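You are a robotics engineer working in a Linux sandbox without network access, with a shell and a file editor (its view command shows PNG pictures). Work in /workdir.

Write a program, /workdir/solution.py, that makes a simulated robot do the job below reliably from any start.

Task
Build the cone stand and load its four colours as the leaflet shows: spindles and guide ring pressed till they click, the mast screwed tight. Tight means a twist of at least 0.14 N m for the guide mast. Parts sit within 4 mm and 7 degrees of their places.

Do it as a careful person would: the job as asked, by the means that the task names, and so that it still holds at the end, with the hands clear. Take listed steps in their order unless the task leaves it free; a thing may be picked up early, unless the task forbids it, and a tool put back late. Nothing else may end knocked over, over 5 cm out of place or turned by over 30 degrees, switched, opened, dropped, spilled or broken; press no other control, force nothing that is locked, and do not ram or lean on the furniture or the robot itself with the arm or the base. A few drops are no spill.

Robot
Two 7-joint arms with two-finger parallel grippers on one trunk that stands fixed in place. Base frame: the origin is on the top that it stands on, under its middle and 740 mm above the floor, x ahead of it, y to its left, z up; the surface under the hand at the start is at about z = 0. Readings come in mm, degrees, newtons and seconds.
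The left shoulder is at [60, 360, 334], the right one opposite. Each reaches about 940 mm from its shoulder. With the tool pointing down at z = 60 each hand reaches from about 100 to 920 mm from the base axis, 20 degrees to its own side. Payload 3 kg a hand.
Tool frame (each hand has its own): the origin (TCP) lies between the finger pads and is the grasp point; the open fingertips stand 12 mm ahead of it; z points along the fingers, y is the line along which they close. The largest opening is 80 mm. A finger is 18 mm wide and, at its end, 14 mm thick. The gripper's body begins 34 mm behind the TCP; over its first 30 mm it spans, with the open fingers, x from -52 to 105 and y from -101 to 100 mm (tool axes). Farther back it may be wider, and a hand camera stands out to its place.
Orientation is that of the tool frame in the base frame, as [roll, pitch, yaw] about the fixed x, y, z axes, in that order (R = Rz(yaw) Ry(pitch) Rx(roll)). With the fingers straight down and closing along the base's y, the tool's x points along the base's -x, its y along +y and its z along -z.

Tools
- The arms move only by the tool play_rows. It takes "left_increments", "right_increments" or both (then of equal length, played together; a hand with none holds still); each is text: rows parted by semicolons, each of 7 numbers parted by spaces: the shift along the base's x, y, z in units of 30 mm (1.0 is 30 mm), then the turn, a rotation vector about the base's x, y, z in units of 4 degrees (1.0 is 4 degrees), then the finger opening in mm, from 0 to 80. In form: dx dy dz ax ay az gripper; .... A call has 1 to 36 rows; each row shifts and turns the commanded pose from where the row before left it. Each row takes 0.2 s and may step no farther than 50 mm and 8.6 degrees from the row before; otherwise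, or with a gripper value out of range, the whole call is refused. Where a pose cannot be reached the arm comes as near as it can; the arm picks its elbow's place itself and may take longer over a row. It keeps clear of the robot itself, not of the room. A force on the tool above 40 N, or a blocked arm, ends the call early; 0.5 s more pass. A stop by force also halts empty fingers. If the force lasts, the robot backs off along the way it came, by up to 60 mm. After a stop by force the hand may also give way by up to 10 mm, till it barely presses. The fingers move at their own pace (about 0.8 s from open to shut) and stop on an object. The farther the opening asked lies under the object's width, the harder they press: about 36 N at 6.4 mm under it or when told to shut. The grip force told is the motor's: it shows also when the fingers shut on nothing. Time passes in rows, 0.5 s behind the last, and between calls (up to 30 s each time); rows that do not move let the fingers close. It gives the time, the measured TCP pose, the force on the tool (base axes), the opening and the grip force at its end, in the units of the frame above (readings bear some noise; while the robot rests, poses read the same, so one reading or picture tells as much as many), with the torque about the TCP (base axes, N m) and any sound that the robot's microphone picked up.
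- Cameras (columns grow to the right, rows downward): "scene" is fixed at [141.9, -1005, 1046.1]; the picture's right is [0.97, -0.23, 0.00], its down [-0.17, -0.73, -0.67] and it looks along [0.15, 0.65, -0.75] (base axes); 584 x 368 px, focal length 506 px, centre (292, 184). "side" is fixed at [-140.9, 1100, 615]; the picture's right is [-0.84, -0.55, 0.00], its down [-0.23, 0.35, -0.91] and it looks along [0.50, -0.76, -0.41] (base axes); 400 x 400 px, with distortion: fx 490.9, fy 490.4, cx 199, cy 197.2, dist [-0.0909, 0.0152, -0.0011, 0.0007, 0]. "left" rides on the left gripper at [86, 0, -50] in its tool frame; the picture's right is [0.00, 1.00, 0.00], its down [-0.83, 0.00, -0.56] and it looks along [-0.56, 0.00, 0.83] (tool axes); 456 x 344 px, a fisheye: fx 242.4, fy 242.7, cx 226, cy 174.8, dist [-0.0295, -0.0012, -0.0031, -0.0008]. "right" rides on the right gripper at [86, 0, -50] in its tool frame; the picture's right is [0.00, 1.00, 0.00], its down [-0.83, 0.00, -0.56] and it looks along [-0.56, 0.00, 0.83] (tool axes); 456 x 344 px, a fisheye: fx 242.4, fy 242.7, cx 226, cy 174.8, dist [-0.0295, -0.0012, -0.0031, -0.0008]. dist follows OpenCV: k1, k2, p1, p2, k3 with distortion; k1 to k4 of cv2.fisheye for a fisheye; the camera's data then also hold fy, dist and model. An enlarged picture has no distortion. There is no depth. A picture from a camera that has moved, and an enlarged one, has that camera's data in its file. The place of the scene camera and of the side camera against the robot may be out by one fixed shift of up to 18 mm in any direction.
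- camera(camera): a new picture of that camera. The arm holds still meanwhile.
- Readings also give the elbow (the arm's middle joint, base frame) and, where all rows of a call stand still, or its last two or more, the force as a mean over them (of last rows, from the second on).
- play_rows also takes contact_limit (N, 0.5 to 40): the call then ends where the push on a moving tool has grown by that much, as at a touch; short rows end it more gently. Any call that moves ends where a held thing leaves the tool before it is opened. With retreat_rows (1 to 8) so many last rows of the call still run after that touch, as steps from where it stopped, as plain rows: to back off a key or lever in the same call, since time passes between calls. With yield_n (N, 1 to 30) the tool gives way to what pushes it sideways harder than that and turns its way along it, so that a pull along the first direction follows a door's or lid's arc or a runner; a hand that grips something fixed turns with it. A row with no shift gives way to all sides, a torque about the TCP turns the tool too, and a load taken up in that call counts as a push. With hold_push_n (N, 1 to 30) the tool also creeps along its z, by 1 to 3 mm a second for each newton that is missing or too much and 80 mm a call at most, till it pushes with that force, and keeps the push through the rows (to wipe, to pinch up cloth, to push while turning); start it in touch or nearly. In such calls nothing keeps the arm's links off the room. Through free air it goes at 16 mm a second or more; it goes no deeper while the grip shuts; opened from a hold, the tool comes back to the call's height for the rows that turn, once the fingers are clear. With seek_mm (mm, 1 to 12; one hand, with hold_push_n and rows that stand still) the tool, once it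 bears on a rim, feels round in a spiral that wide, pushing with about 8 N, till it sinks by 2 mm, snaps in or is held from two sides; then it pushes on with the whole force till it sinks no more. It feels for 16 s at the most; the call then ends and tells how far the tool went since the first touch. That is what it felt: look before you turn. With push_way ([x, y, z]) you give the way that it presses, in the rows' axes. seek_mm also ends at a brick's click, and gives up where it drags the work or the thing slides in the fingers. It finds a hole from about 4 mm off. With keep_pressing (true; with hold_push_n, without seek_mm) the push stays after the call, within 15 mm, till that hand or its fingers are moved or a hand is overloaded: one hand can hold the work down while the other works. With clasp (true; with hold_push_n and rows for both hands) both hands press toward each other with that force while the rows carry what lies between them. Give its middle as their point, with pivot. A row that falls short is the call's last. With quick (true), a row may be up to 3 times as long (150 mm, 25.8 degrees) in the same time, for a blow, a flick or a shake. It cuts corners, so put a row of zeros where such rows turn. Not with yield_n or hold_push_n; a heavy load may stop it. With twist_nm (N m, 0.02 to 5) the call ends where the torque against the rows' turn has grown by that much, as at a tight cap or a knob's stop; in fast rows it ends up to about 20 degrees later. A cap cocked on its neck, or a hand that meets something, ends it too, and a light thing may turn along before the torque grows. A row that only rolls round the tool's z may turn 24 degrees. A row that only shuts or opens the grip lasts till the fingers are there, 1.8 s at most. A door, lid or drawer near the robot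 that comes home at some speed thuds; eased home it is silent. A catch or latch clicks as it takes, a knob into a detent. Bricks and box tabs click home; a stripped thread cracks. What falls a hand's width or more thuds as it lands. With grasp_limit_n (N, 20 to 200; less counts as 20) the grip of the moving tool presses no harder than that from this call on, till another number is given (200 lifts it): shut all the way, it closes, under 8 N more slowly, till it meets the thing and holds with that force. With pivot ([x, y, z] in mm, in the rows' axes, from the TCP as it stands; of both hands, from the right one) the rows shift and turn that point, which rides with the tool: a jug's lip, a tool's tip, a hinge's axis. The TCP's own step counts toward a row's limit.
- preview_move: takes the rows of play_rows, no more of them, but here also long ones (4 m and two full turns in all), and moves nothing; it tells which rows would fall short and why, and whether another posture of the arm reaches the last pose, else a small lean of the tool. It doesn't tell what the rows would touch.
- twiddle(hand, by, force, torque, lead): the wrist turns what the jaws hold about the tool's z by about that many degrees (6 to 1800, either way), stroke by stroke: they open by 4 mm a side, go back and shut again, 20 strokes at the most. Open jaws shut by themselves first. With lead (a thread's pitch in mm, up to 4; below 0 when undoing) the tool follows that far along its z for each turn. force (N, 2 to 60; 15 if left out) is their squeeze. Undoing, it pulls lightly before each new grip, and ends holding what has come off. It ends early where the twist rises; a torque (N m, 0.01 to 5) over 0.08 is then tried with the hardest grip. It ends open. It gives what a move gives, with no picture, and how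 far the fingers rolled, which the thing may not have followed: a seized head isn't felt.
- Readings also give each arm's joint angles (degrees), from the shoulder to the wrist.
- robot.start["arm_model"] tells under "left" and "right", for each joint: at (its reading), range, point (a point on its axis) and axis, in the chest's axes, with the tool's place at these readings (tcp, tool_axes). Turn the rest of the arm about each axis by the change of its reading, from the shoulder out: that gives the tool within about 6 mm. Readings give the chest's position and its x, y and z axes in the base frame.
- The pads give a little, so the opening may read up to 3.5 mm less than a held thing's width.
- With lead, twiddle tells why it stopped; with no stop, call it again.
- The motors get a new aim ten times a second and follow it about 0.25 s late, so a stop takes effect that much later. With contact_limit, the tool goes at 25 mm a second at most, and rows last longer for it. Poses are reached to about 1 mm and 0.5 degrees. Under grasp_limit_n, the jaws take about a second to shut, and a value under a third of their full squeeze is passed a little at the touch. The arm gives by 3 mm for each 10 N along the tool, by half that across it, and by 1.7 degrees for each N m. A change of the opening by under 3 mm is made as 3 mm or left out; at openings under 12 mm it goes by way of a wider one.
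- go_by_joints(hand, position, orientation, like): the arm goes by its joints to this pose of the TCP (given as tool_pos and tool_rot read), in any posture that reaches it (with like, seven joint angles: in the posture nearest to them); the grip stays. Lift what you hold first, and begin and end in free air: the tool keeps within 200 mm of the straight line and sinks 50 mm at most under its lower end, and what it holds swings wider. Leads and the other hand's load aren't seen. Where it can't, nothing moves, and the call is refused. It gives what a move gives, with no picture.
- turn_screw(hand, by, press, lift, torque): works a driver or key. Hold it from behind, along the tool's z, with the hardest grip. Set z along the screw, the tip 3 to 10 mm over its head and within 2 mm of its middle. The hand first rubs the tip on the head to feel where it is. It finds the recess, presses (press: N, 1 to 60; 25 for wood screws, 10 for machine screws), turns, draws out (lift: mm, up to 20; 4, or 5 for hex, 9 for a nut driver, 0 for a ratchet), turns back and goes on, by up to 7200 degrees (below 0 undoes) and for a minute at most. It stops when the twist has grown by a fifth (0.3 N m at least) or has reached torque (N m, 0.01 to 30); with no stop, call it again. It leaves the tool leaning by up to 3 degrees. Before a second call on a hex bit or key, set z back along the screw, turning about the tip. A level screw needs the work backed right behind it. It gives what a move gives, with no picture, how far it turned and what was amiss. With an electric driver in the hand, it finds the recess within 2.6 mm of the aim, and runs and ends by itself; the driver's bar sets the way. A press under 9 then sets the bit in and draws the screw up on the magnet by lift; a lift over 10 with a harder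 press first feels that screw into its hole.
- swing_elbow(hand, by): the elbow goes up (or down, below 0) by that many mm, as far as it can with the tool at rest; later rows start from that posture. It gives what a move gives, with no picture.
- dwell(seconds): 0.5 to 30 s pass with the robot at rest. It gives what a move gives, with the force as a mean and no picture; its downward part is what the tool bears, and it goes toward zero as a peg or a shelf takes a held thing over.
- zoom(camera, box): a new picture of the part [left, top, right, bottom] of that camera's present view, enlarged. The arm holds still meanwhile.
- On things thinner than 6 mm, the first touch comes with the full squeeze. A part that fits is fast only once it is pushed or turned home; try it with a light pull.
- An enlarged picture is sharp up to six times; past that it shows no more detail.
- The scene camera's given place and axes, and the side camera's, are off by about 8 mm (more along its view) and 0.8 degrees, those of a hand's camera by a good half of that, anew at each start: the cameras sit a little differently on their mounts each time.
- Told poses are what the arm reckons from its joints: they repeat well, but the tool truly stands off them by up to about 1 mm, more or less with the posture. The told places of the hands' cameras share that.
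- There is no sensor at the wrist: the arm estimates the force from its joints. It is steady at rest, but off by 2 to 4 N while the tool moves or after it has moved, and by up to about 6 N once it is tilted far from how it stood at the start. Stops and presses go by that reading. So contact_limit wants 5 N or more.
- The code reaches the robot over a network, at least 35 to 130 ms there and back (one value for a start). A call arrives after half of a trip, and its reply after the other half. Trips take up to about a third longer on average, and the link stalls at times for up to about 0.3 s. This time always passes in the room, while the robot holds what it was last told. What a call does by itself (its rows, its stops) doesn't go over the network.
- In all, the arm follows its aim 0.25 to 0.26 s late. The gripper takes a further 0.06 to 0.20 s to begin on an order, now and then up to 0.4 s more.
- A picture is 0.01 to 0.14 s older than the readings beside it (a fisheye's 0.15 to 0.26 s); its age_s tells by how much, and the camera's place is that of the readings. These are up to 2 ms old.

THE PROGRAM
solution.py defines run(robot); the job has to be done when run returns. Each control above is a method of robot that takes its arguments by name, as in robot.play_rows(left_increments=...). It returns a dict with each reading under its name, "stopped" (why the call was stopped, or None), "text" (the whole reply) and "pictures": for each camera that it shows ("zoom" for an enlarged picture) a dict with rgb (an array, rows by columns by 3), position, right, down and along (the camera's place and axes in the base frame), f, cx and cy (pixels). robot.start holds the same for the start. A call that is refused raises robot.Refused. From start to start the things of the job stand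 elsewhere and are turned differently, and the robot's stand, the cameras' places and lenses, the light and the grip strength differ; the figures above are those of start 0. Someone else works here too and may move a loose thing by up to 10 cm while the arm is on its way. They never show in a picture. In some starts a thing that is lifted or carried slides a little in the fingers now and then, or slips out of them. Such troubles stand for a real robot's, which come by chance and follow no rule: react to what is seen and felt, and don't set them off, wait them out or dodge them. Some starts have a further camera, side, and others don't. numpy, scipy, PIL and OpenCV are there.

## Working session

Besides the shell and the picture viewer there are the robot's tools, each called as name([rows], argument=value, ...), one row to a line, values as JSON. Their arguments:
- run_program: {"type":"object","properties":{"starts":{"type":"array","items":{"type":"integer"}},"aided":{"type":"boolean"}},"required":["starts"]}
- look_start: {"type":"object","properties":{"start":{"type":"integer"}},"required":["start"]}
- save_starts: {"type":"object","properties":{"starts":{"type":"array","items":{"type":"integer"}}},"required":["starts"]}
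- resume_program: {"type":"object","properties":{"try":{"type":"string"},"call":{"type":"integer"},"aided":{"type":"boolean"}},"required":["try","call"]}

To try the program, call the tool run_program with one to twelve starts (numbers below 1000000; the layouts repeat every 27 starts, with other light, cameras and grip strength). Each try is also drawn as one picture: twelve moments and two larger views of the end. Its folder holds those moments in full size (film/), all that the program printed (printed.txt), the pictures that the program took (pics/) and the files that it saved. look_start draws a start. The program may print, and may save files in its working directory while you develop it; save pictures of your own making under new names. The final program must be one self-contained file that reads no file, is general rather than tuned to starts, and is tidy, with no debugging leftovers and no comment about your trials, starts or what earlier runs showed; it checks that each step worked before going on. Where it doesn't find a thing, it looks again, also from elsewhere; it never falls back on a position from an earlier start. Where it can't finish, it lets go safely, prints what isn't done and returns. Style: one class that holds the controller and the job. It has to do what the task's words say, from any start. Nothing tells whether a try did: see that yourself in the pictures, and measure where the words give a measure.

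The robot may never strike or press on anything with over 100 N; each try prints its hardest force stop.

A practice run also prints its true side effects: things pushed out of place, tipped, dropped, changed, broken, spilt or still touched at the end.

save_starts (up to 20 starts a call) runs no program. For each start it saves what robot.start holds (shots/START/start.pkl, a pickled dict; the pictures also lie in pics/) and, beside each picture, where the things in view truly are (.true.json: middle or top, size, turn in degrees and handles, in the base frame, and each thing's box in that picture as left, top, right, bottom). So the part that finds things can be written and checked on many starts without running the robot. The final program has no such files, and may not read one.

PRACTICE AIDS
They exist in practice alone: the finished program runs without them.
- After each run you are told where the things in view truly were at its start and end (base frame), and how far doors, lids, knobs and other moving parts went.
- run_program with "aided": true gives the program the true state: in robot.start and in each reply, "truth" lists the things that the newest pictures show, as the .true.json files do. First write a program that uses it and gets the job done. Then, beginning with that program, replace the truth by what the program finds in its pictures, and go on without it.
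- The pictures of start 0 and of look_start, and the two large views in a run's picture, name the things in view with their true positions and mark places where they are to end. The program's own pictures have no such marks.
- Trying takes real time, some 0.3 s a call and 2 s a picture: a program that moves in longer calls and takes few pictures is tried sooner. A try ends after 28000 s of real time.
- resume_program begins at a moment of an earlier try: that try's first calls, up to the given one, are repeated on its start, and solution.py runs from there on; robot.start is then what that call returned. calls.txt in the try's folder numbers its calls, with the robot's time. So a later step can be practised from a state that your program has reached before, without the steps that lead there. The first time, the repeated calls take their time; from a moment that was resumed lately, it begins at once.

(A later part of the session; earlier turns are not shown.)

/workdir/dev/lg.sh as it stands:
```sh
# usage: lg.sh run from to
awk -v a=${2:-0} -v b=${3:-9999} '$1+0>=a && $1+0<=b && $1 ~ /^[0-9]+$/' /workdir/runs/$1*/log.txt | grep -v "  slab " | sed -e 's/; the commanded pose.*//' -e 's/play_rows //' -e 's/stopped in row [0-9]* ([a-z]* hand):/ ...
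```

```bash
cd /workdir && cat src/60_job.py
```

```text
    # ------------------------------------------------------------------ taking parts up

    def holder(self, thing):
        return next((hand for hand in HANDS if self.arms[hand].held and self.arms[hand].held.thing is thing), None)

    def held_foot(self, hand):
        return self.carried(self.arms[hand].held, *self.measured(hand))[0]

    def fit_spokes(self, view, ring):
        """The way of one of the ring's spokes, from its eight eyes, and how well they fit."""
        frame = self.frame_along(ring.axis)
        eyes = np.vstack([self.circle(self.yawed(angle) @ [EYE_CIRCLE, 0, EYE_TOP], radius, 12)
                          for angle in range(0, 360, 45) for radius in (2, 5)])
        edges = np.c_[ring.foot + eyes[:, :3] @ frame.T, eyes[:, 3:] @ frame.T]
        _, turned, score = self.match([(view, edges[self.in_sight(view, edges[:, :3])])], ring.foot,
                                      [*self.level_freedoms(1.5), [0, 0, 0, *(24 * ring.axis)]])
        return turned @ frame[:, 0], score

    def look_closely(self, hand, thing):
        """Measures a part that the hand hovers over."""
        part = PARTS[thing.kind]
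        middle = self.middle(thing.kind, thing.foot, thing.axis)
        view = self.look(hand, middle, part["frame"])
        tilt = self.tilt(thing.axis)
        freedoms = self.level_freedoms(12, 8 * (tilt > 30)) + self.tips(thing.axis, 6) * (0 < tilt <= 30)
        foot, axis, score = self.recognise([view], thing, thing.foot, thing.axis, freedoms)
        if score < 0.9 * part["sure"]:
            self.forget(thing, middle)
            raise self.Trouble("the %s is not where it was" % thing.name)
        thing.foot, thing.axis = foot, axis
        if thing.kind == "ring":
            thing.spoke, score = self.fit_spokes(view, thing)
            if score < 0.4:
                raise self.Trouble("the ring's spokes are not clear")

    def push_free(self, thing):
        """Pushes a fallen part out of a tight spot with the fingertips, if it can. It is then looked for anew."""
        fallen = thing.place is None and (self.tilt(thing.axis) > 60 or not PARTS[thing.kind]["lying"])
        push, middle = self.choose_push(thing) if fallen else None, self.middle(thing.kind, thing.foot, thing.axis)
        if push is not None:
            hand, pose, stroke = push
            self.park(self.other(hand), middle)
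            self.arms[hand].opening = PUSH_OPENING
            self.travel(hand, self.raised(pose, 110))
            self.descend(hand, pose, 6)
            if self.pose(hand)[2] < pose[2] + 8:
                bear_down = np.clip(self.pose(hand)[2] - pose[2] - 1, 0, 2.5)
                self.nudge(hand, -bear_down * UP)
                self.glide(hand, self.pose(hand) + np.r_[stroke, 0, 0], contact_limit=15)
                middle += stroke
            self.glide(hand, self.raised(self.pose(hand), 110), speed=15.0)
        self.forget(thing, middle)

    def approach(self, thing):
        """Brings a hand over a part, following it if it has been moved. Returns the grip and its pose."""
        for _ in range(4):
            grip, expected = self.choose_grip(thing), thing.foot
            if grip is None:
                if thing.hemmed_in:
                    self.push_free(thing)
                thing.hemmed_in = True
                raise self.Trouble("no hand could get at the %s" % thing.name)
            hand, opening = grip.hand, grip.opening
            thing.tried.append((hand, grip.over))
            self.park(self.other(hand), thing.foot)
            self.arms[hand].opening = opening
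            self.travel(hand, grip.over)
            self.refresh(self.look(hand))
            if self.apart(thing.foot, expected) < 14:
                self.look_closely(hand, thing)
                pose = self.grip_pose(thing, grip)
                way_down = [pose + share * (grip.over[2] - pose[2]) * grip.way for share in (1, 0.5, 0.2, 0)]
                if self.sweep(hand, way_down, self.joints(hand), self.surroundings(hand, [thing]), opening)[0] > 0:
                    return grip, pose
        raise self.Trouble("no hand got over the %s" % thing.name)

    def descend(self, hand, pose, contact_limit, way=STRAIGHT_UP):
        """Gets in line over a pose and goes down to it, or till the hand touches."""
        self.leg(hand, pose + max(self.pose(hand)[2] - pose[2] - 5, 10) * way)
        self.glide(hand, pose, contact_limit=contact_limit)

    def doubt(self, thing, reason):
        """Gives up a grip. A fallen part is measured anew before the next one."""
        if self.tilt(thing.axis):
            self.forget(thing, self.middle(thing.kind, thing.foot, thing.axis))
        raise self.Trouble(reason)

    def grasp(self, thing):
        """Closes a hand on a part where it is. Returns the grip."""
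        grip, pose = self.approach(thing)
        hand, part = grip.hand, PARTS[thing.kind]
        self.descend(hand, pose, 12, grip.way)
        if not self.arrived(hand, pose):
            self.doubt(thing, "the %s hand met something on its way down to the %s" % (hand, thing.name))
        self.set_opening(hand, part["squeeze"])
        self.call("dwell", seconds=0.7)
        if thing.kind != "pad" and abs(self.state[hand + "_width"] + 1 - 2 * self.radius(thing.kind, grip.along)) > 6:
            self.set_opening(hand, grip.opening)
            self.doubt(thing, "the fingers missed the %s" % thing.name)
        self.arms[hand].held = self.holding(thing, grip.along, *self.measured(hand))
        self.forget(thing, pose[:3])
        return grip

    def lose(self, hand):
        """Notes that the part has left the hand."""
        arm = self.arms[hand]
        thing, arm.held = arm.held.thing, None
        self.forget(thing, self.measured(hand)[0])
        raise self.Trouble("the %s slipped out of the %s hand" % (thing.name, hand))

    def check_grip(self, hand):
        """Makes sure that the fingers still have their part: by their opening or, for the soft pad, by sight."""
        held = self.arms[hand].held
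        if held is not None and held.thing.kind == "pad":
            self.check_hold(hand)
        elif held is not None and self.call("dwell", seconds=1.0)[hand + "_width"] < 4:
            self.lose(hand)

    def check_hold(self, hand):
        """Looks at how the part lies in the fingers now."""
        held = self.arms[hand].held
        thing, (foot, axis) = held.thing, self.carried(held, *self.measured(hand))
        view = self.look(hand, self.middle(thing.kind, foot, axis), PARTS[thing.kind]["frame"] + 12)
        if view.opening < 4:
            self.lose(hand)
        place, axes = view.tool
        closing, pinch = axes[:, 1], place + axes @ PINCH
        aside = [*(2 * closing), 0, 0, 0]
        foot, axis, _ = self.fit_part([view], thing, foot, axis, [aside, [0, 0, 30, 0, 0, 0]], reluctance=0.06)
        slides = [[*(8 * axis), 0, 0, 0], [*(5 * np.cross(closing, axis)), 0, 0, 0], [0, 0, 0, *(16 * closing)], aside]
        foot, axis, score = self.fit_part([view], thing, foot, axis, slides, pinch, reluctance=0.06)
        if thing.kind == "pad" and self.state[hand + "_grasp_force"] < PAD_GRIP:
            if score < 0.45 or (pinch - self.middle("pad", foot, axis))[2] > 14:
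                self.lose(hand)
        if score < 0.4:
            if thing.kind != "pad":
                self.check_grip(hand)
            raise self.Trouble("it is not clear how the %s lies in the fingers" % thing.name)
        held.foot, held.axis = (foot - place) @ axes, axis @ axes

    # ------------------------------------------------------------------ putting parts down

    def present(self, hand, to_seat=True):
        """Brings the held part over a place and measures both. Returns the place and the heading."""
        arm, held = self.arms[hand], self.arms[hand].held
        for _ in range(4):
            placing = self.choose_placing(hand, to_seat)
            if placing is None:
                self.travel(hand, self.home(hand, -arm.side * self.bearing(self.pose(hand)[:3] - arm.foot)))
                continue
            place, heading, over = placing
            held.thing.tried.append((hand, over))
            self.travel(hand, over)
            self.refresh(self.look(hand))
            self.check_hold(hand)
            now = self.place_poses(held, place, heading)[0]
            if self.suits(held, place) and self.apart(now, over) < 10 and abs(now[4] - over[4]) < 6:
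                return place, heading
        raise self.Trouble("the %s could not be brought over its place" % held.thing.name)

    def sight_pin(self, hand, place):
        """Measures a held pin's tip and its hole in one picture, if the camera can take in both. Returns the hole."""
        held, hole = self.arms[hand].held, self.at(place, place.entry)
        foot, axis = self.carried(held, *self.measured(hand))
        view = self.look(hand, (foot + hole) / 2 + 8 * UP, 26)
        if not self.in_sight(view, hole):
            return hole
        tip, _, score = self.fit_part([view], held.thing, foot, axis, self.level_freedoms(3), least_shown=0.15,
                                      reluctance=0.15)
        if score < 0.3:
            raise self.Trouble("the %s's tip is not clear" % held.thing.name)
        held.foot = (tip - view.tool[0]) @ view.tool[1]
        seen, score = self.fit_hole(view, hole, 4)
        return seen if score > GOOD_FIT else hole

    def nudge(self, hand, shift, count=1, **options):
        return self.rows(hand, [(np.asarray(shift, float) / count, np.zeros(3))] * count, **options)

    def lower(self, hand, place, heading, foot):
        """Lowers the held part straight down till its foot is at a point or it touches. Returns what is left."""
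        self.descend(hand, self.held_pose(self.arms[hand].held, place, heading, foot), 10)
        return self.held_foot(hand)[2] - foot[2]

    def touch_off(self, hand, place, heading):
        """Learns how low a held pin hangs by setting it down beside its hole, where it does not hide that."""
        held, spheres = self.arms[hand].held, self.standing()
        points = [self.at(place, place.entry) - self.yawed(heading + turn) @ [12, 0, 0] for turn in (0, 50, -50, 180)]
        beside = max(points, key=lambda point: min(
            10, self.hand_gap(self.held_pose(held, place, heading, point), spheres, self.state[hand + "_width"])))
        if self.lower(hand, place, heading, beside + 8 * UP) < 2:
            self.nudge(hand, -19 * UP, 12, contact_limit=7)
        error = self.held_foot(hand)[2] - beside[2]
        if not -9 < error < 14:
            raise self.Trouble("the %s did not touch down where it should" % held.thing.name)
        held.foot = held.foot - error * UP @ self.measured(hand)[1]
        self.nudge(hand, 4 * UP)

    def dabs(self, pose):
        """Offsets at which to feel for a hole. The more a hand leans, the less sure its camera is along its heading."""
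        grid = DAB_STEP * np.array([(x + y % 2 / 2, 0.87 * y, 0) for x in range(-8, 9) for y in range(-4, 5)])
        order = np.argsort(np.linalg.norm(grid / [1 + (pose[4] / 32) ** 2, 1, 1], axis=1))
        return grid[order[:DAB_COUNT]] @ self.yawed(pose[3]).T

    def enter_hole(self, hand, place, heading):
        """Sets a pin's tip into its hole, dabbing round the point where that is seen if need be."""
        if self.pose(hand)[4] > END_ON_LEAN:
            self.touch_off(hand, place, heading)
        hole, name = self.sight_pin(hand, place), self.arms[hand].held.thing.name
        if self.lower(hand, place, heading, hole + 3 * UP) > 2:
            raise self.Trouble("the %s touched down early" % name)
        for offset in self.dabs(self.pose(hand)):
            for _ in range(2):
                miss = (hole + offset - self.held_foot(hand)) * [1, 1, 0]
                if np.linalg.norm(miss) > 0.6:
                    self.nudge(hand, miss)
            self.nudge(hand, (hole - self.held_foot(hand) - 4.5 * UP) * UP, 7, contact_limit=6)
            if self.held_foot(hand)[2] < hole[2] - 2.5:
                return
            self.nudge(hand, 3 * UP)
        raise self.Trouble("the %s did not find its hole" % name)

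    def set_down(self, hand, place, heading):
        """Sets the held part into its hole, over its pin or onto the table."""
        held = self.arms[hand].held
        if held.thing.kind in PIN_IN_BLOCK and place.slab != "table":
            self.enter_hole(hand, place, heading)
            self.nudge(hand, (max(place.home + 1, place.entry - 8) - self.held_foot(hand)[2]) * UP, 5, contact_limit=6)
        elif held.thing.kind == "ring" and place.slab != "table":
            self.lower(hand, place, heading, self.at(place, place.entry - 4))
        else:
            last = self.place_poses(held, place, heading)[1]
            if self.lower(hand, place, heading, self.carried(held, last[:3], self.axes(last))[0] - UP) > 13:
                raise self.Trouble("the %s did not go down to its place" % held.thing.name)

    def press_home(self, hand):
        """Pushes the held part down till it clicks."""
        thing = self.arms[hand].held.thing
        seeking = dict(seek_mm=4) if thing.kind == "ring" else {}
        for force in (22, 30, 30):
            text = self.rest(hand, 8, hold_push_n=force, push_way=[0, 0, -1], **seeking)["text"]
            thing.fast = any(sound in text.partition("heard")[2] for sound in ("snap", "click"))
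            if thing.fast:
                return
        if self.held_foot(hand)[2] > thing.goal.entry - 5:
            raise self.Trouble("the %s did not go onto its seat" % thing.name)

    def tighten(self, hand):
        """Screws the held mast in till the twist tells that it is tight; the fingers end open."""
        arm, mast = self.arms[hand], self.arms[hand].held.thing
        knob = mast.goal.home + PARTS["mast"]["grips"][0] + PINCH[2] + 2
        for turn in (360, 1800, 1800, 1800):
            reply = self.call("twiddle", hand=hand, by=turn, force=15, lead=MAST_PITCH, torque=MAST_TWIST)
            arm.aim, arm.opening = self.measured(hand), reply[hand + "_width"]
            mast.fast = "rose to the torque" in reply["text"]
            if mast.fast:
                return
            if abs(knob - arm.aim[0][2]) > 3:
                self.nudge(hand, (knob - arm.aim[0][2]) * UP, 4, contact_limit=8)

    def let_go(self, hand, place):
        """Opens the fingers round a part that is in its place and lifts the hand off it."""
        arm = self.arms[hand]
        thing, (foot, axis) = arm.held.thing, self.carried(arm.held, *self.measured(hand))
        arm.held = None
        if place.slab == "table":
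            thing.foot, thing.axis = np.array([*foot[:2], place.home]), axis if place.tilt else UP
        else:
            self.put(thing, place)
        self.set_opening(hand, PARTS[thing.kind]["opening"])
        pose = self.pose(hand)
        self.leg(hand, self.raised(pose, max(self.hover_height(thing, pose), 135) - pose[2]), speed=15.0)

    def check_seat(self, hand, thing):
        """Looks whether a part is on its seat and home."""
        seat = thing.goal
        view = self.look(hand, self.middle(thing.kind, thing.foot, UP), PARTS[thing.kind]["frame"] + 8)
        foot, _, score = self.fit_part([view], thing, self.at(seat, seat.home + 3), UP, self.level_freedoms(3, lift=12),
                                       reluctance=0.04)
        if score < 0.4:
            self.forget(thing, foot)
            raise self.Trouble("the %s is not on its seat" % thing.name)
        home = foot[2] < seat.home + 3
        thing.done = {"mast": home and thing.fast, "pad": True, "cone": home}.get(thing.kind, home or thing.fast)
        if not thing.done:
            thing.foot[2] = max(foot[2], seat.home)
            raise self.Trouble("the %s is not home" % thing.name)

    # ------------------------------------------------------------------ the job

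    def advance(self, thing):
        """Takes a part from wherever it is onto its seat, or else to a place from which that can be done."""
        hand, place = self.holder(thing), None
        if hand is None:
            if thing.foot is None:
                self.search(thing)
                if thing.place is thing.goal and thing.kind in ("pad", "cone"):
                    return self.check_seat(next(hand for hand in HANDS if self.arms[hand].facing is None), thing)
            start, grip = thing.place, self.grasp(thing)
            hand = grip.hand
            if grip.short:
                self.nudge(hand, grip.drag, 10, contact_limit=10)
                return self.let_go(hand, self.new_place("table", self.held_foot(hand)[:2], 0, 0))
            if start is thing.goal and thing.kind != "cone":
                place = start
            else:
                rise = 45 + (0 if start is None else start.entry - start.home)
                self.leg(hand, self.pose(hand) + rise * grip.way, speed=14.0)
        if place is None:
            self.check_hold(hand)
            place, heading = self.present(hand)
            self.set_down(hand, place, heading)
        final = place is thing.goal and self.finishes(self.arms[hand].held)
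        if final and thing.kind == "mast":
            self.tighten(hand)
        elif final and thing.kind in ("spindle", "ring"):
            self.press_home(hand)
        self.let_go(hand, place)
        if final:
            self.check_seat(hand, thing)

    def back_off(self):
        """Lifts the working hand, with whatever it holds, clear of the work."""
        for hand in HANDS:
            arm, pose = self.arms[hand], self.pose(hand)
            low = pose[2] if arm.held is None else min(pose[2], self.held_foot(hand)[2])
            if arm.facing is None and low < 200:
                with contextlib.suppress(self.Trouble):
                    self.glide(hand, self.raised(pose, max(CARRY_FLOOR - low, 0) + 20), contact_limit=20)
            elif arm.facing is None:
                self.straighten(hand)

    def persist(self, step, *arguments, until=lambda: True):
        """Does a step till it has worked, backing off each time that it fails."""
        for _ in range(MAX_ATTEMPTS):
            try:
                step(*arguments)
                if until():
                    return
            except self.Trouble as trouble:
                print("Trying again:", trouble)
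                self.back_off()
        raise self.Stuck("too many attempts at one step")

    def assign_seats(self):
        """Gives each part its seat on the plate, the cones as the leaflet shows."""
        for kind, part in PARTS.items():
            things = [thing for thing in self.things if thing.kind == kind]
            if kind == "cone":
                things.sort(key=lambda cone: self.colour_plan.index(cone.tint))
            for thing, point in zip(things, CORNERS if len(things) > 1 else [(0.0, 0.0)]):
                thing.goal = self.new_place("plate", point, part["entry"], part["home"])

    def next_part(self):
        """The part whose turn it is. Of one kind: a part under way, then the far seats, at last what was hemmed in."""
        return min((thing for thing in self.things if not thing.done), key=lambda thing: (
            list(PARTS).index(thing.kind), thing.foot is not None, thing.hemmed_in, *np.negative(thing.goal.point)))

    def build(self):
        """Finds everything, then fits the mast, the spindles, the pads, the cones and the ring, in that order."""
        self.persist(self.survey)
        self.assign_seats()
        for hand in reversed(HANDS):
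            self.persist(self.calibrate, hand)
        self.review()
        for thing in self.things:
            if thing.foot is None:
                self.persist(self.search, thing)
        for count in range(len(self.things)):
            self.persist(lambda: self.advance(self.next_part()),
                         until=lambda: sum(thing.done for thing in self.things) > count)

    def clear_hand(self, hand):
        """Puts down what a hand may still hold and takes it away from the work."""
        arm = self.arms[hand]
        if arm.held is not None:
            with contextlib.suppress(self.Trouble):
                place, heading = self.present(hand, to_seat=False)
                self.set_down(hand, place, heading)
                self.let_go(hand, place)
        if arm.held is not None:
            pose = self.pose(hand)
            self.glide(hand, self.raised(pose, 14 - pose[2]), contact_limit=8)
            arm.held = None
            self.set_opening(hand, 80)
        if arm.facing is None:
            self.withdraw(hand)

    def run(self):
        try:
            self.build()
        except self.Stuck as reason:
            print("Stopping:", reason)
        for hand in HANDS:
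            with contextlib.suppress(self.Trouble):
                self.clear_hand(hand)
        undone = [thing.name for thing in self.things if not thing.done]
        print("Not done: " + ", ".join(undone) if undone else "The cone stand is built and loaded.")


def run(robot):
    ConeStand(robot).run()
```

```bash
cd /workdir && W=170 sh dev/lg.sh 043_start136 250 900 | grep -v refound | grep -n -i -E "CRAMPED|TROUBLE|stop|grip|push|force|drag" | head -80; cat runs/043_start136/printed.txt | tail -20
```

```text
7:274 CRAMPED -70 121
9:286 GRIP felt pad [101. 243.6 0. ] left 105 50 4 s6 c154 t=602
12:306 GRIP felt pad [108.3 213.9 0. ] left 135 42 4 s0 c50 t=656
26:366 CRAMPED 15 119
28:374 NO GRIP felt pad [170. 391.6 0. ]
29:374 TROUBLE grasp no hand could get at the felt pad fit 0.33
34:396 TROUBLE look_closely the felt pad is not where it was fit 0.50
36:427 NO GRIP felt pad [209.3 209.6 19.6]
37:427 TROUBLE grasp no hand could get at the felt pad fit 0.82
42:456 CRAMPED 50 124
44:465 GRIP felt pad [137.3 456.1 0. ] left 240 50 4 s6 c156 t=910
47:478 GRIP felt pad [154. 484.9 0. ] left 210 42 4 s0 c34 t=935
56:507 NO GRIP felt pad [170. 391.6 0. ]
57:507 PUSH felt pad [170. 391.6 4.5] ('left', array([222.8, 373.2, 18.1, 195. , 50. ]), array([-39. , 22.5, 0. ]))
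58:516 ! left t=1034 [196.2 391.3 20.3] F [3.1, -0.4, -2.5] T [-0.07, 0.34, 0.03] w 4.4 0.5 the force on the tool passed its limit at 40 N (the readings are from after the s
59:517 TROUBLE grasp no hand could get at the felt pad fit 0.89
61:525 NO GRIP felt pad [160. 395.8 0. ]
62:525 PUSH felt pad [160. 395.8 4.5] None
63:525 TROUBLE grasp no hand could get at the felt pad fit 0.37
65:531 NO GRIP felt pad [159.9 396.1 0. ]
66:531 PUSH felt pad [159.9 396.1 4.5] None
67:531 TROUBLE grasp no hand could get at the felt pad fit 0.83
69:537 NO GRIP felt pad [159.6 396.6 0. ]
70:537 PUSH felt pad [159.6 396.6 4.5] None
71:537 TROUBLE grasp no hand could get at the felt pad fit 0.82
73:543 NO GRIP felt pad [160. 396.4 0. ]
74:543 PUSH felt pad [160. 396.4 4.5] None
75:543 TROUBLE grasp no hand could get at the felt pad fit 0.38
77:549 NO GRIP felt pad [159.9 396.4 0. ]
78:549 PUSH felt pad [159.9 396.4 4.5] None
79:549 TROUBLE grasp no hand could get at the felt pad fit 0.32
81:555 NO GRIP felt pad [159.5 396.3 0. ]
82:555 PUSH felt pad [159.5 396.3 4.5] None
83:555 TROUBLE grasp no hand could get at the felt pad fit 0.32
85:561 NO GRIP felt pad [159.6 396.5 0. ]
86:561 PUSH felt pad [159.6 396.5 4.5] None
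87:561 TROUBLE grasp no hand could get at the felt pad fit 0.33
89:567 NO GRIP felt pad [159.8 396.7 0. ]
90:567 PUSH felt pad [159.8 396.7 4.5] None
91:567 TROUBLE grasp no hand could get at the felt pad fit 0.32
93:573 NO GRIP felt pad [160. 396.2 0. ]
94:573 PUSH felt pad [160. 396.2 4.5] None
95:573 TROUBLE grasp no hand could get at the felt pad fit 0.29
97:579 NO GRIP felt pad [160. 396.2 0. ]
98:579 PUSH felt pad [160. 396.2 4.5] None
99:579 TROUBLE grasp no hand could get at the felt pad fit 0.70
101:585 NO GRIP felt pad [160.1 396.2 0. ]
102:585 PUSH felt pad [160.1 396.2 4.5] None
103:585 TROUBLE grasp no hand could get at the felt pad fit 0.32
104:585 TROUBLE persist too many attempts at one step fit 0.32
Trying again: no hand could get at the felt pad
-45 127 setup failed the felt pad is not where it was
Trying again: no hand could get at the felt pad
Trying again: no hand could get at the felt pad
Trying again: no hand could get at the felt pad
Trying again: no hand could get at the felt pad
Trying again: no hand could get at the felt pad
Trying again: no hand could get at the felt pad
Trying again: no hand could get at the felt pad
Trying again: no hand could get at the felt pad
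Trying again: no hand could get at the felt pad
Trying again: no hand could get at the felt pad
Trying again: no hand could get at the felt pad
Trying again: no hand could get at the felt pad
Trying again: no hand could get at the felt pad
Stopping: too many attempts at one step
Not done: felt pad, felt pad, red cone, yellow cone, green cone, blue cone, guide ring
```

```bash
cd /workdir && cat dev/off.py && cat dev/hooks.py && W=190 sh dev/lg.sh 043_start139 250 900 | grep -v refound | grep -E "CRAMPED|TROUBLE|^[0-9]+ !|GRIP|PUSH" | head -40;  W=190 sh dev/lg.sh 043_start133 250 900 | grep -v refound | grep -E "CRAMPED|TROUBLE|^[0-9]+ !|GRIP|PUSH" | head -60
```

```text
import sys,pickle,glob,numpy as np,cv2,time
from types import SimpleNamespace
from scipy.spatial.transform import Rotation
def build():
    src=''.join(open(f).read() for f in sorted(glob.glob('/workdir/src/*.py')))
    G={'__name__':'sol'}; exec(compile(src,'sol','exec'),G); return G
G=build()
def make(start):
    class Refused(Exception): pass
    return G['ConeStand'](SimpleNamespace(start=start,Refused=Refused))
def mkview(c,hand,pic,tool,width=80):
    c.state[hand+'_tool_pos']=tool[0]; c.state[hand+'_tool_rot']=Rotation.from_matrix(tool[1]).as_euler('xyz',degrees=True); c.state[hand+'_width']=width
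    return c.view(hand,pic)
def draw(c,v,edges,k=1.0,im=None,col=(0,255,0)):
    if im is None:
        im=cv2.resize(np.ascontiguousarray(v.lens['rgb'][:,:,::-1]),None,fx=k,fy=k,interpolation=cv2.INTER_CUBIC); im=(255*(im/255.)**0.65).astype(np.uint8)
    for u in c.project(v,edges[:,:3]):
        if np.abs(u).max()<2000: cv2.circle(im,tuple(((u+.5)*k*16-8).astype(int)),12,col,-1,cv2.LINE_AA,4)
    return im
def grid(ims,cols,out):
    H=max(i.shape[0] for i in ims); W=max(i.shape[1] for i in ims)
    ims=[cv2.copyMakeBorder(i,0,H-i.shape[0],0,W-i.shape[1],0) for i in ims]
    while len(ims)%cols: ims.append(ims[0]*0)
    cv2.imwrite(out,np.vstack([np.hstack(ims[r:r+cols]) for r in range(0,len(ims),cols)]))
UP=np.array([0,0,1.])
def loadrun(r):
    r=sorted(glob.glob('/workdir/runs/%s*'%r))[0]
    d=pickle.load(open(r+'/data.pkl','rb')); return d
def upgrade(c,s):
    """old snapshots -> new API"""
    slabs={'table':np.zeros(3),'plate':s['plate'],'block':s['block'],'sheet':s['sheet']}; c.slabs=slabs
    for i,t in enumerate(s['things']):
        P=G['PARTS'][t.kind]; t.tried=[]; t.lost_at=None
        t.goal=c.new_place('plate',tuple(map(float,t.seat)) if t.seat is not None else (G['CORNERS'][(i-1)%4] if t.kind not in('mast','ring') else (0.,0.)),P['entry'],P['home'])
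        t.place=t.goal if t.seat is not None else (c.slot(t.kind,(float(t.slot),0.)) if t.slot is not None else None)
    s['slabs']=slabs
def restore(d,e,c=None):
    import copy
    c=c or make(d['start']); s=copy.deepcopy(e['snap']); h=e['hand']
    if 'slabs' not in s: upgrade(c,s)
    c.things,c.slabs=s['things'],s['slabs']
    for a in c.arms.values(): a.held=None
    for k,j in e.get('joints',{}).items(): c.state[k+'_joint angles']=j; c.arms[k].facing=e['facing'][k]
    c.arms[h].held=s['held']; c.arms[h].camera_error=s['err']; c.arms[h].white=s['white']; c.arms[h].exposure=s.get('exposure',1.0)
    return c,mkview(c,h,e['pic'],e['tool'],e['width'])
def at(d,n): return [e for e in d['views'] if e['n']==n][0]
np.set_printoptions(precision=2,suppress=True,linewidth=160)


# ======== development hooks ========
import pickle as _pk, traceback as _tb, time as _time, copy as _copy
np.set_printoptions(precision=1, suppress=True, linewidth=200)
_CALLS = []; _LOG = []; _VIEWS = []; _N = [0]; _FITS = []
def _log(*a):
    _LOG.append('%3d ' % _N[0] + ' '.join(str(x) for x in a))
_call = ConeStand.call
def _call2(self, name, **k):
    _N[0] += 1
    r = _call(self, name, **k)
    t = r['text']
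    extra = [l for l in t.split('\n') if any(w in l for w in ('heard', 'stopped', 'out of reach', 'went since', 'rolled', 'fall'))]
    h = k.get('hand') or ('left' if 'left_increments' in k else 'right')
    S = self.state
    _CALLS.append("%d %s %s t=%.1f %s F%s w%.1f g%.1f %s" % (_N[0], name, h, S["t"], np.array(S[h + "_tool_pos"]), S[h + "_contact_force"], S[h + "_width"], S[h + "_grasp_force"], {a: b for a, b in k.items() if "incr" not in a and a not in ("hand", "like")}))
    if extra or name == 'twiddle':
        _log('  !', name, h, 't=%.0f' % r['t'], np.array(r[h + '_tool_pos']), 'F', r[h + '_contact_force'], 'T', r[h + '_wrist_torque'], 'w', r[h + '_width'], r[h + '_grasp_force'], ' | '.join(extra)[:330])
    return r
ConeStand.call = _call2
_look = ConeStand.look
def _look2(self, hand, point=None, radius=None):
    v = _look(self, hand, point, radius)
    held = self.arms[hand].held
    _VIEWS.append(dict(n=_N[0], hand=hand, pic=v.lens, tool=v.tool, width=v.opening, truth=self.state.get('truth'), tag=_tb.extract_stack()[-2].name,
                       joints={h: self.joints(h) for h in HANDS}, facing={h: self.arms[h].facing for h in HANDS},
                       snap=_copy.deepcopy(dict(things=self.things, slabs=self.slabs, held=held,
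                                               err=self.arms[hand].camera_error, white=self.arms[hand].white, exposure=self.arms[hand].exposure))))
    return v
ConeStand.look = _look2
_TN = {'mast': 'guide mast', 'spindle': 'cone spindle', 'pad': 'felt pad', 'cone': 'embroidery cone', 'ring': 'guide ring'}
def _true(self, thing, foot, axis):
    T = [t for t in (self.state.get('truth') or []) if _TN[thing.kind] in t['name']]
    if not T or foot is None: return ''
    mid = self.middle(thing.kind, foot, axis)
    t = min(T, key=lambda t: np.linalg.norm(mid - t['centre']))
    return 'true-est %s tilt %s/%.0f' % (t['centre'] - mid, t['tilt'], self.tilt(axis))
def _wrap(name, after=None):
    f = getattr(ConeStand, name)
    def g(self, *a, **k):
        try:
            r = f(self, *a, **k)
        except (ConeStand.Trouble, ConeStand.Stuck) as e:
            if not getattr(e, 'seen', 0): e.seen = 1; _log('TROUBLE', name, e, '' if not _FITS else 'fit %.2f' % _FITS[-1][2])
            raise
        if after: after(self, r, *a, **k)
        return r
    setattr(ConeStand, name, g)
_wrap('fit_part', lambda s, r, *a, **k: _FITS.append(r))
_wrap('survey', lambda s, r: _log('survey', s.slabs['plate'], s.slabs['block'], s.slabs['sheet'], s.colour_plan, [t.name for t in s.things if t.foot is None]))
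_wrap('calibrate', lambda s, r, h: _log('cal', h, s.arms[h].camera_error, s.slabs['plate']))
_wrap('choose_grip', lambda s, r, t: _log('NO GRIP', t.name, t.foot) if r is None else _log('GRIP', t.name, t.foot, '' if t.axis[2] == 1 else np.round(t.axis, 2).tolist(), r.hand, '%.0f %.0f %.0f s%.0f c%.0f' % (r.heading, r.lean, r.along, r.short, r.cost), 't=%.0f' % s.state['t']))
_wrap('choose_placing', lambda s, r, *a, **k: _log('  NOWHERE') if r is None else _log('  to', r[0].slab, np.array(r[0].point), r[0].tilt, r[2][3:]))
_wrap('look_closely', lambda s, r, h, t: _log('  close', t.foot, '%.2f' % _FITS[-1][2], _true(s, t, t.foot, t.axis)))
_wrap('grasp', lambda s, r, t, *a, **k: _log('  picked', s.state[r.hand + '_width'], s.state[r.hand + '_grasp_force']))
_wrap('press_home', lambda s, r, h, *a, **k: _log('  pressed', s.held_foot(h)))
_wrap('touch_off', lambda s, r, h, *a, **k: _log('  touched off', s.arms[h].held.foot))
_wrap('set_down', lambda s, r, h, *a, **k: _log('  set down', s.held_foot(h)))
_wrap('sight_pin', lambda s, r, h, p: _log('  pin hole', r - s.at(p, p.entry), 'tip %.2f' % _FITS[-1][2], s.arms[h].held.foot))
def _gl(s, r, h, goal, *a, **k):
    d = s.pose(h) - goal; d[3] = s.wrap(d[3])
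    if np.abs(d).max() > 2 and not r['stopped']: _log('  off pose', h, d, s.state[h + '_contact_force'], s.joints(h))
_wrap('glide', _gl)
_wrap('review', lambda s, r: _log('review', s.slabs['block'], s.things[0].foot))
_wrap('choose_push', lambda s, r, t: _log('  PUSH', t.name, s.middle(t.kind, t.foot, t.axis), r))
_wrap('push_free')
_wrap('advance'); _wrap('lose'); _wrap('present'); _wrap('persist')
_wrap('search', lambda s, r, t: _log('  FOUND', t.name, 'mid', s.middle(t.kind, t.foot, t.axis), np.round(t.axis, 2).tolist(), t.place and t.place.slab, '%.2f' % _FITS[-1][2], _true(s, t, t.foot, t.axis)))
_wrap('move_slab', lambda s, r, n, p: _log('  slab', n, p) if s.colour_plan else None)
_wrap('find_standing', lambda s, r, v, ts: _log('  refound', r, [(t.name[0], t.foot) for t in ts]) if ts and s.things[0].goal else None)
def _nh(s, r, h):
    held = s.arms[h].held
    _log('  hold', held.thing.kind, held.foot, '%.1f' % np.degrees(np.arctan2(held.axis[0], -held.axis[2])), '%.2f' % _FITS[-1][2], _true(s, held.thing, *s.carried(held, *s.measured(h))), 'w', s.state[h + '_width'], s.state[h + '_grasp_force'])
_wrap('check_hold', _nh)
_wrap('check_seat', lambda s, r, h, t: _log('  seat fit', _FITS[-1][0] - t.foot, '%.2f' % _FITS[-1][2], _true(s, t, t.foot, t.axis)))
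def run(robot):
    c = ConeStand(robot); t0 = _time.process_time(); t1 = _time.time()
    try:
        c.run()
    except Exception:
        _log(_tb.format_exc()); print(_tb.format_exc()[-200:])
    _log('cpu', _time.process_time() - t0, 'real', _time.time() - t1, 't', c.state['t'])
    open('log.txt', 'w').write('\n'.join(_LOG) + '\n')
    open("all.txt", "w").write("\n".join(_CALLS))
    _pk.dump(dict(views=_VIEWS, start={k: v for k, v in robot.start.items()}), open('data.pkl', 'wb'))
260 ! left t=555 [299.9 379.3 17. ] F [0.8, 1.7, -0.1] T [-0.28, 0.19, -0.06] w 52.4 0.6 the held thing left the tool
280 CRAMPED -70 121
292 GRIP felt pad [101.4 246.1 0. ] left 105 50 4 s6 c159 t=627
308 ! left t=673 [104.3 237.4 16.7] F [-0.5, -0.5, -0.5] T [0.05, 0.2, -0.25] w 51.2 2.2 the held thing left the tool
312 GRIP felt pad [110.4 214.7 0. ] left 135 42 4 s0 c50 t=681
352 ! left t=746 [442.8 298.6 16.9] F [0.2, 0.9, 1.8] T [-0.32, 0.12, -0.02] w 52.1 2.2 the held thing left the tool
368 ! left t=772 [258.9 412.3 16.7] F [-0.3, -0.4, 3.2] T [-0.12, 0.0, -0.18] w 52.4 1.0 the held thing left the tool
372 CRAMPED 15 119
380 GRIP felt pad [175.4 388.6 0. ] left 195 50 4 s11 c253 t=791
393 GRIP felt pad [206.8 398.1 0. ] left 195 42 4 s0 c29 t=815
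400 GRIP felt pad [174.1 387.9 0. ] left 195 50 4 s11 c255 t=826
415 GRIP felt pad [205.2 396.5 0. ] left 195 42 4 s0 c38 t=852
422 GRIP felt pad [172.2 387.2 0. ] left 195 50 4 s11 c259 t=864
437 GRIP felt pad [203.1 395.4 0. ] left 195 42 4 s0 c50 t=891
444 NO GRIP felt pad [169.4 385.3 0. ]
444 TROUBLE grasp no hand could get at the felt pad fit 0.24
455 ! left t=920 [381.9 414.7 16.9] F [2.3, 0.1, 0.4] T [0.06, 0.66, -0.11] w 52.4 1.5 the held thing left the tool
475 CRAMPED -45 127
483 NO GRIP felt pad [147.9 271.6 0. ]
483 TROUBLE grasp no hand could get at the felt pad fit 0.73
491 ! left t=979 [302.4 288.5 16.5] F [0.7, 0.4, 0.6] T [-0.16, 0.12, -0.11] w 51.7 1.8 the held thing left the tool
507 ! left t=1006 [193.4 517.3 17.2] F [0.4, 1.4, 0.8] T [-0.07, 0.15, -0.12] w 51.2 2.5 the held thing left the tool
511 CRAMPED 50 124
520 GRIP felt pad [139.8 451.3 0. ] left 225 50 4 s6 c158 t=1026
529 ! left t=1042 [146.7 458.5 16.4] F [-1.1, 2.0, 0.2] T [0.01, 0.02, 0.16] w 52.4 0.6 the held thing left the tool
533 GRIP felt pad [163. 475.1 0. ] left 255 42 4 s0 c47 t=1049
546 ! left t=1072 [175.5 490.2 52.5] F [0.0, 2.7, -1.0] T [-0.29, -0.11, -0.09] w 52.6 0.6 the held thing left the tool
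565 NO GRIP felt pad [169.4 385.3 0. ]
565 PUSH felt pad [169.4 385.3 4.5] None
565 TROUBLE grasp no hand could get at the felt pad fit 0.88
573 NO GRIP felt pad [169.3 385.4 0. ]
573 PUSH felt pad [169.3 385.4 4.5] None
573 TROUBLE grasp no hand could get at the felt pad fit 0.29
579 NO GRIP felt pad [169. 385.1 0. ]
579 PUSH felt pad [169. 385.1 4.5] None
579 TROUBLE grasp no hand could get at the felt pad fit 0.28
585 NO GRIP felt pad [169. 385.4 0. ]
585 PUSH felt pad [169. 385.4 4.5] None
585 TROUBLE grasp no hand could get at the felt pad fit 0.34
591 NO GRIP felt pad [169.4 385.2 0. ]
274 ! left t=572 [254.7 290.3 22.8] F [0.1, -0.3, 0.5] T [0.23, 0.29, -0.02] w 74.1 0.2 TOUCH
279 CRAMPED -20 134
287 GRIP felt pad [180.5 316.8 0. ] left 165 50 4 s6 c153 t=590
296 ! left t=608 [190.8 316.2 17.1] F [0.7, -0.6, -0.9] T [0.19, 0.36, -0.11] w 52.4 0.9 the held thing left the tool
300 GRIP felt pad [213.7 311. 0. ] right 0 -22 4 s0 c53 t=615
318 ! right t=662 [210.9 311.9 15.9] F [0.3, 0.2, -1.1] T [-0.25, 0.38, 0.23] w 52.5 1.8 the held thing left the tool
355 TROUBLE lose the felt pad slipped out of the left hand fit 0.14
367 GRIP felt pad [252.2 360.1 0. ] left 180 42 4 s0 c5 t=767
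385 ! left t=814 [258.1 361.5 20.3] F [-1.7, 0.8, -2.3] T [0.07, 0.32, 0.0] w 52.6 1.6 the held thing left the tool
429 ! left t=881 [268.8 361.5 16.1] F [-0.5, 0.7, -1.5] T [0.12, 0.35, -0.09] w 52.5 1.5 the held thing left the tool
433 CRAMPED 0 122
441 GRIP felt pad [180.4 360.4 0. ] left 180 50 4 s6 c160 t=899
450 ! left t=915 [189.8 360.7 16.5] F [-0.8, 0.1, -0.6] T [0.12, 0.16, -0.09] w 52.4 1.6 the held thing left the tool
454 GRIP felt pad [212.8 360.5 0. ] left 210 42 4 s0 c59 t=922
493 ! left t=990 [519.9 278.6 16.7] F [0.2, -0.4, 0.0] T [0.11, 0.26, -0.11] w 51.0 3.0 the held thing left the tool
506 TROUBLE look_closely the felt pad is not where it was fit 0.71
519 GRIP felt pad [107.7 170. 0. ] left 165 42 4 s0 c10 t=1049
535 ! left t=1096 [111.1 170.9 17.2] F [-0.9, 0.2, 0.0] T [0.19, 0.13, -0.09] w 45.6 11.0 the held thing left the tool
552 TROUBLE persist test over fit 0.90
```

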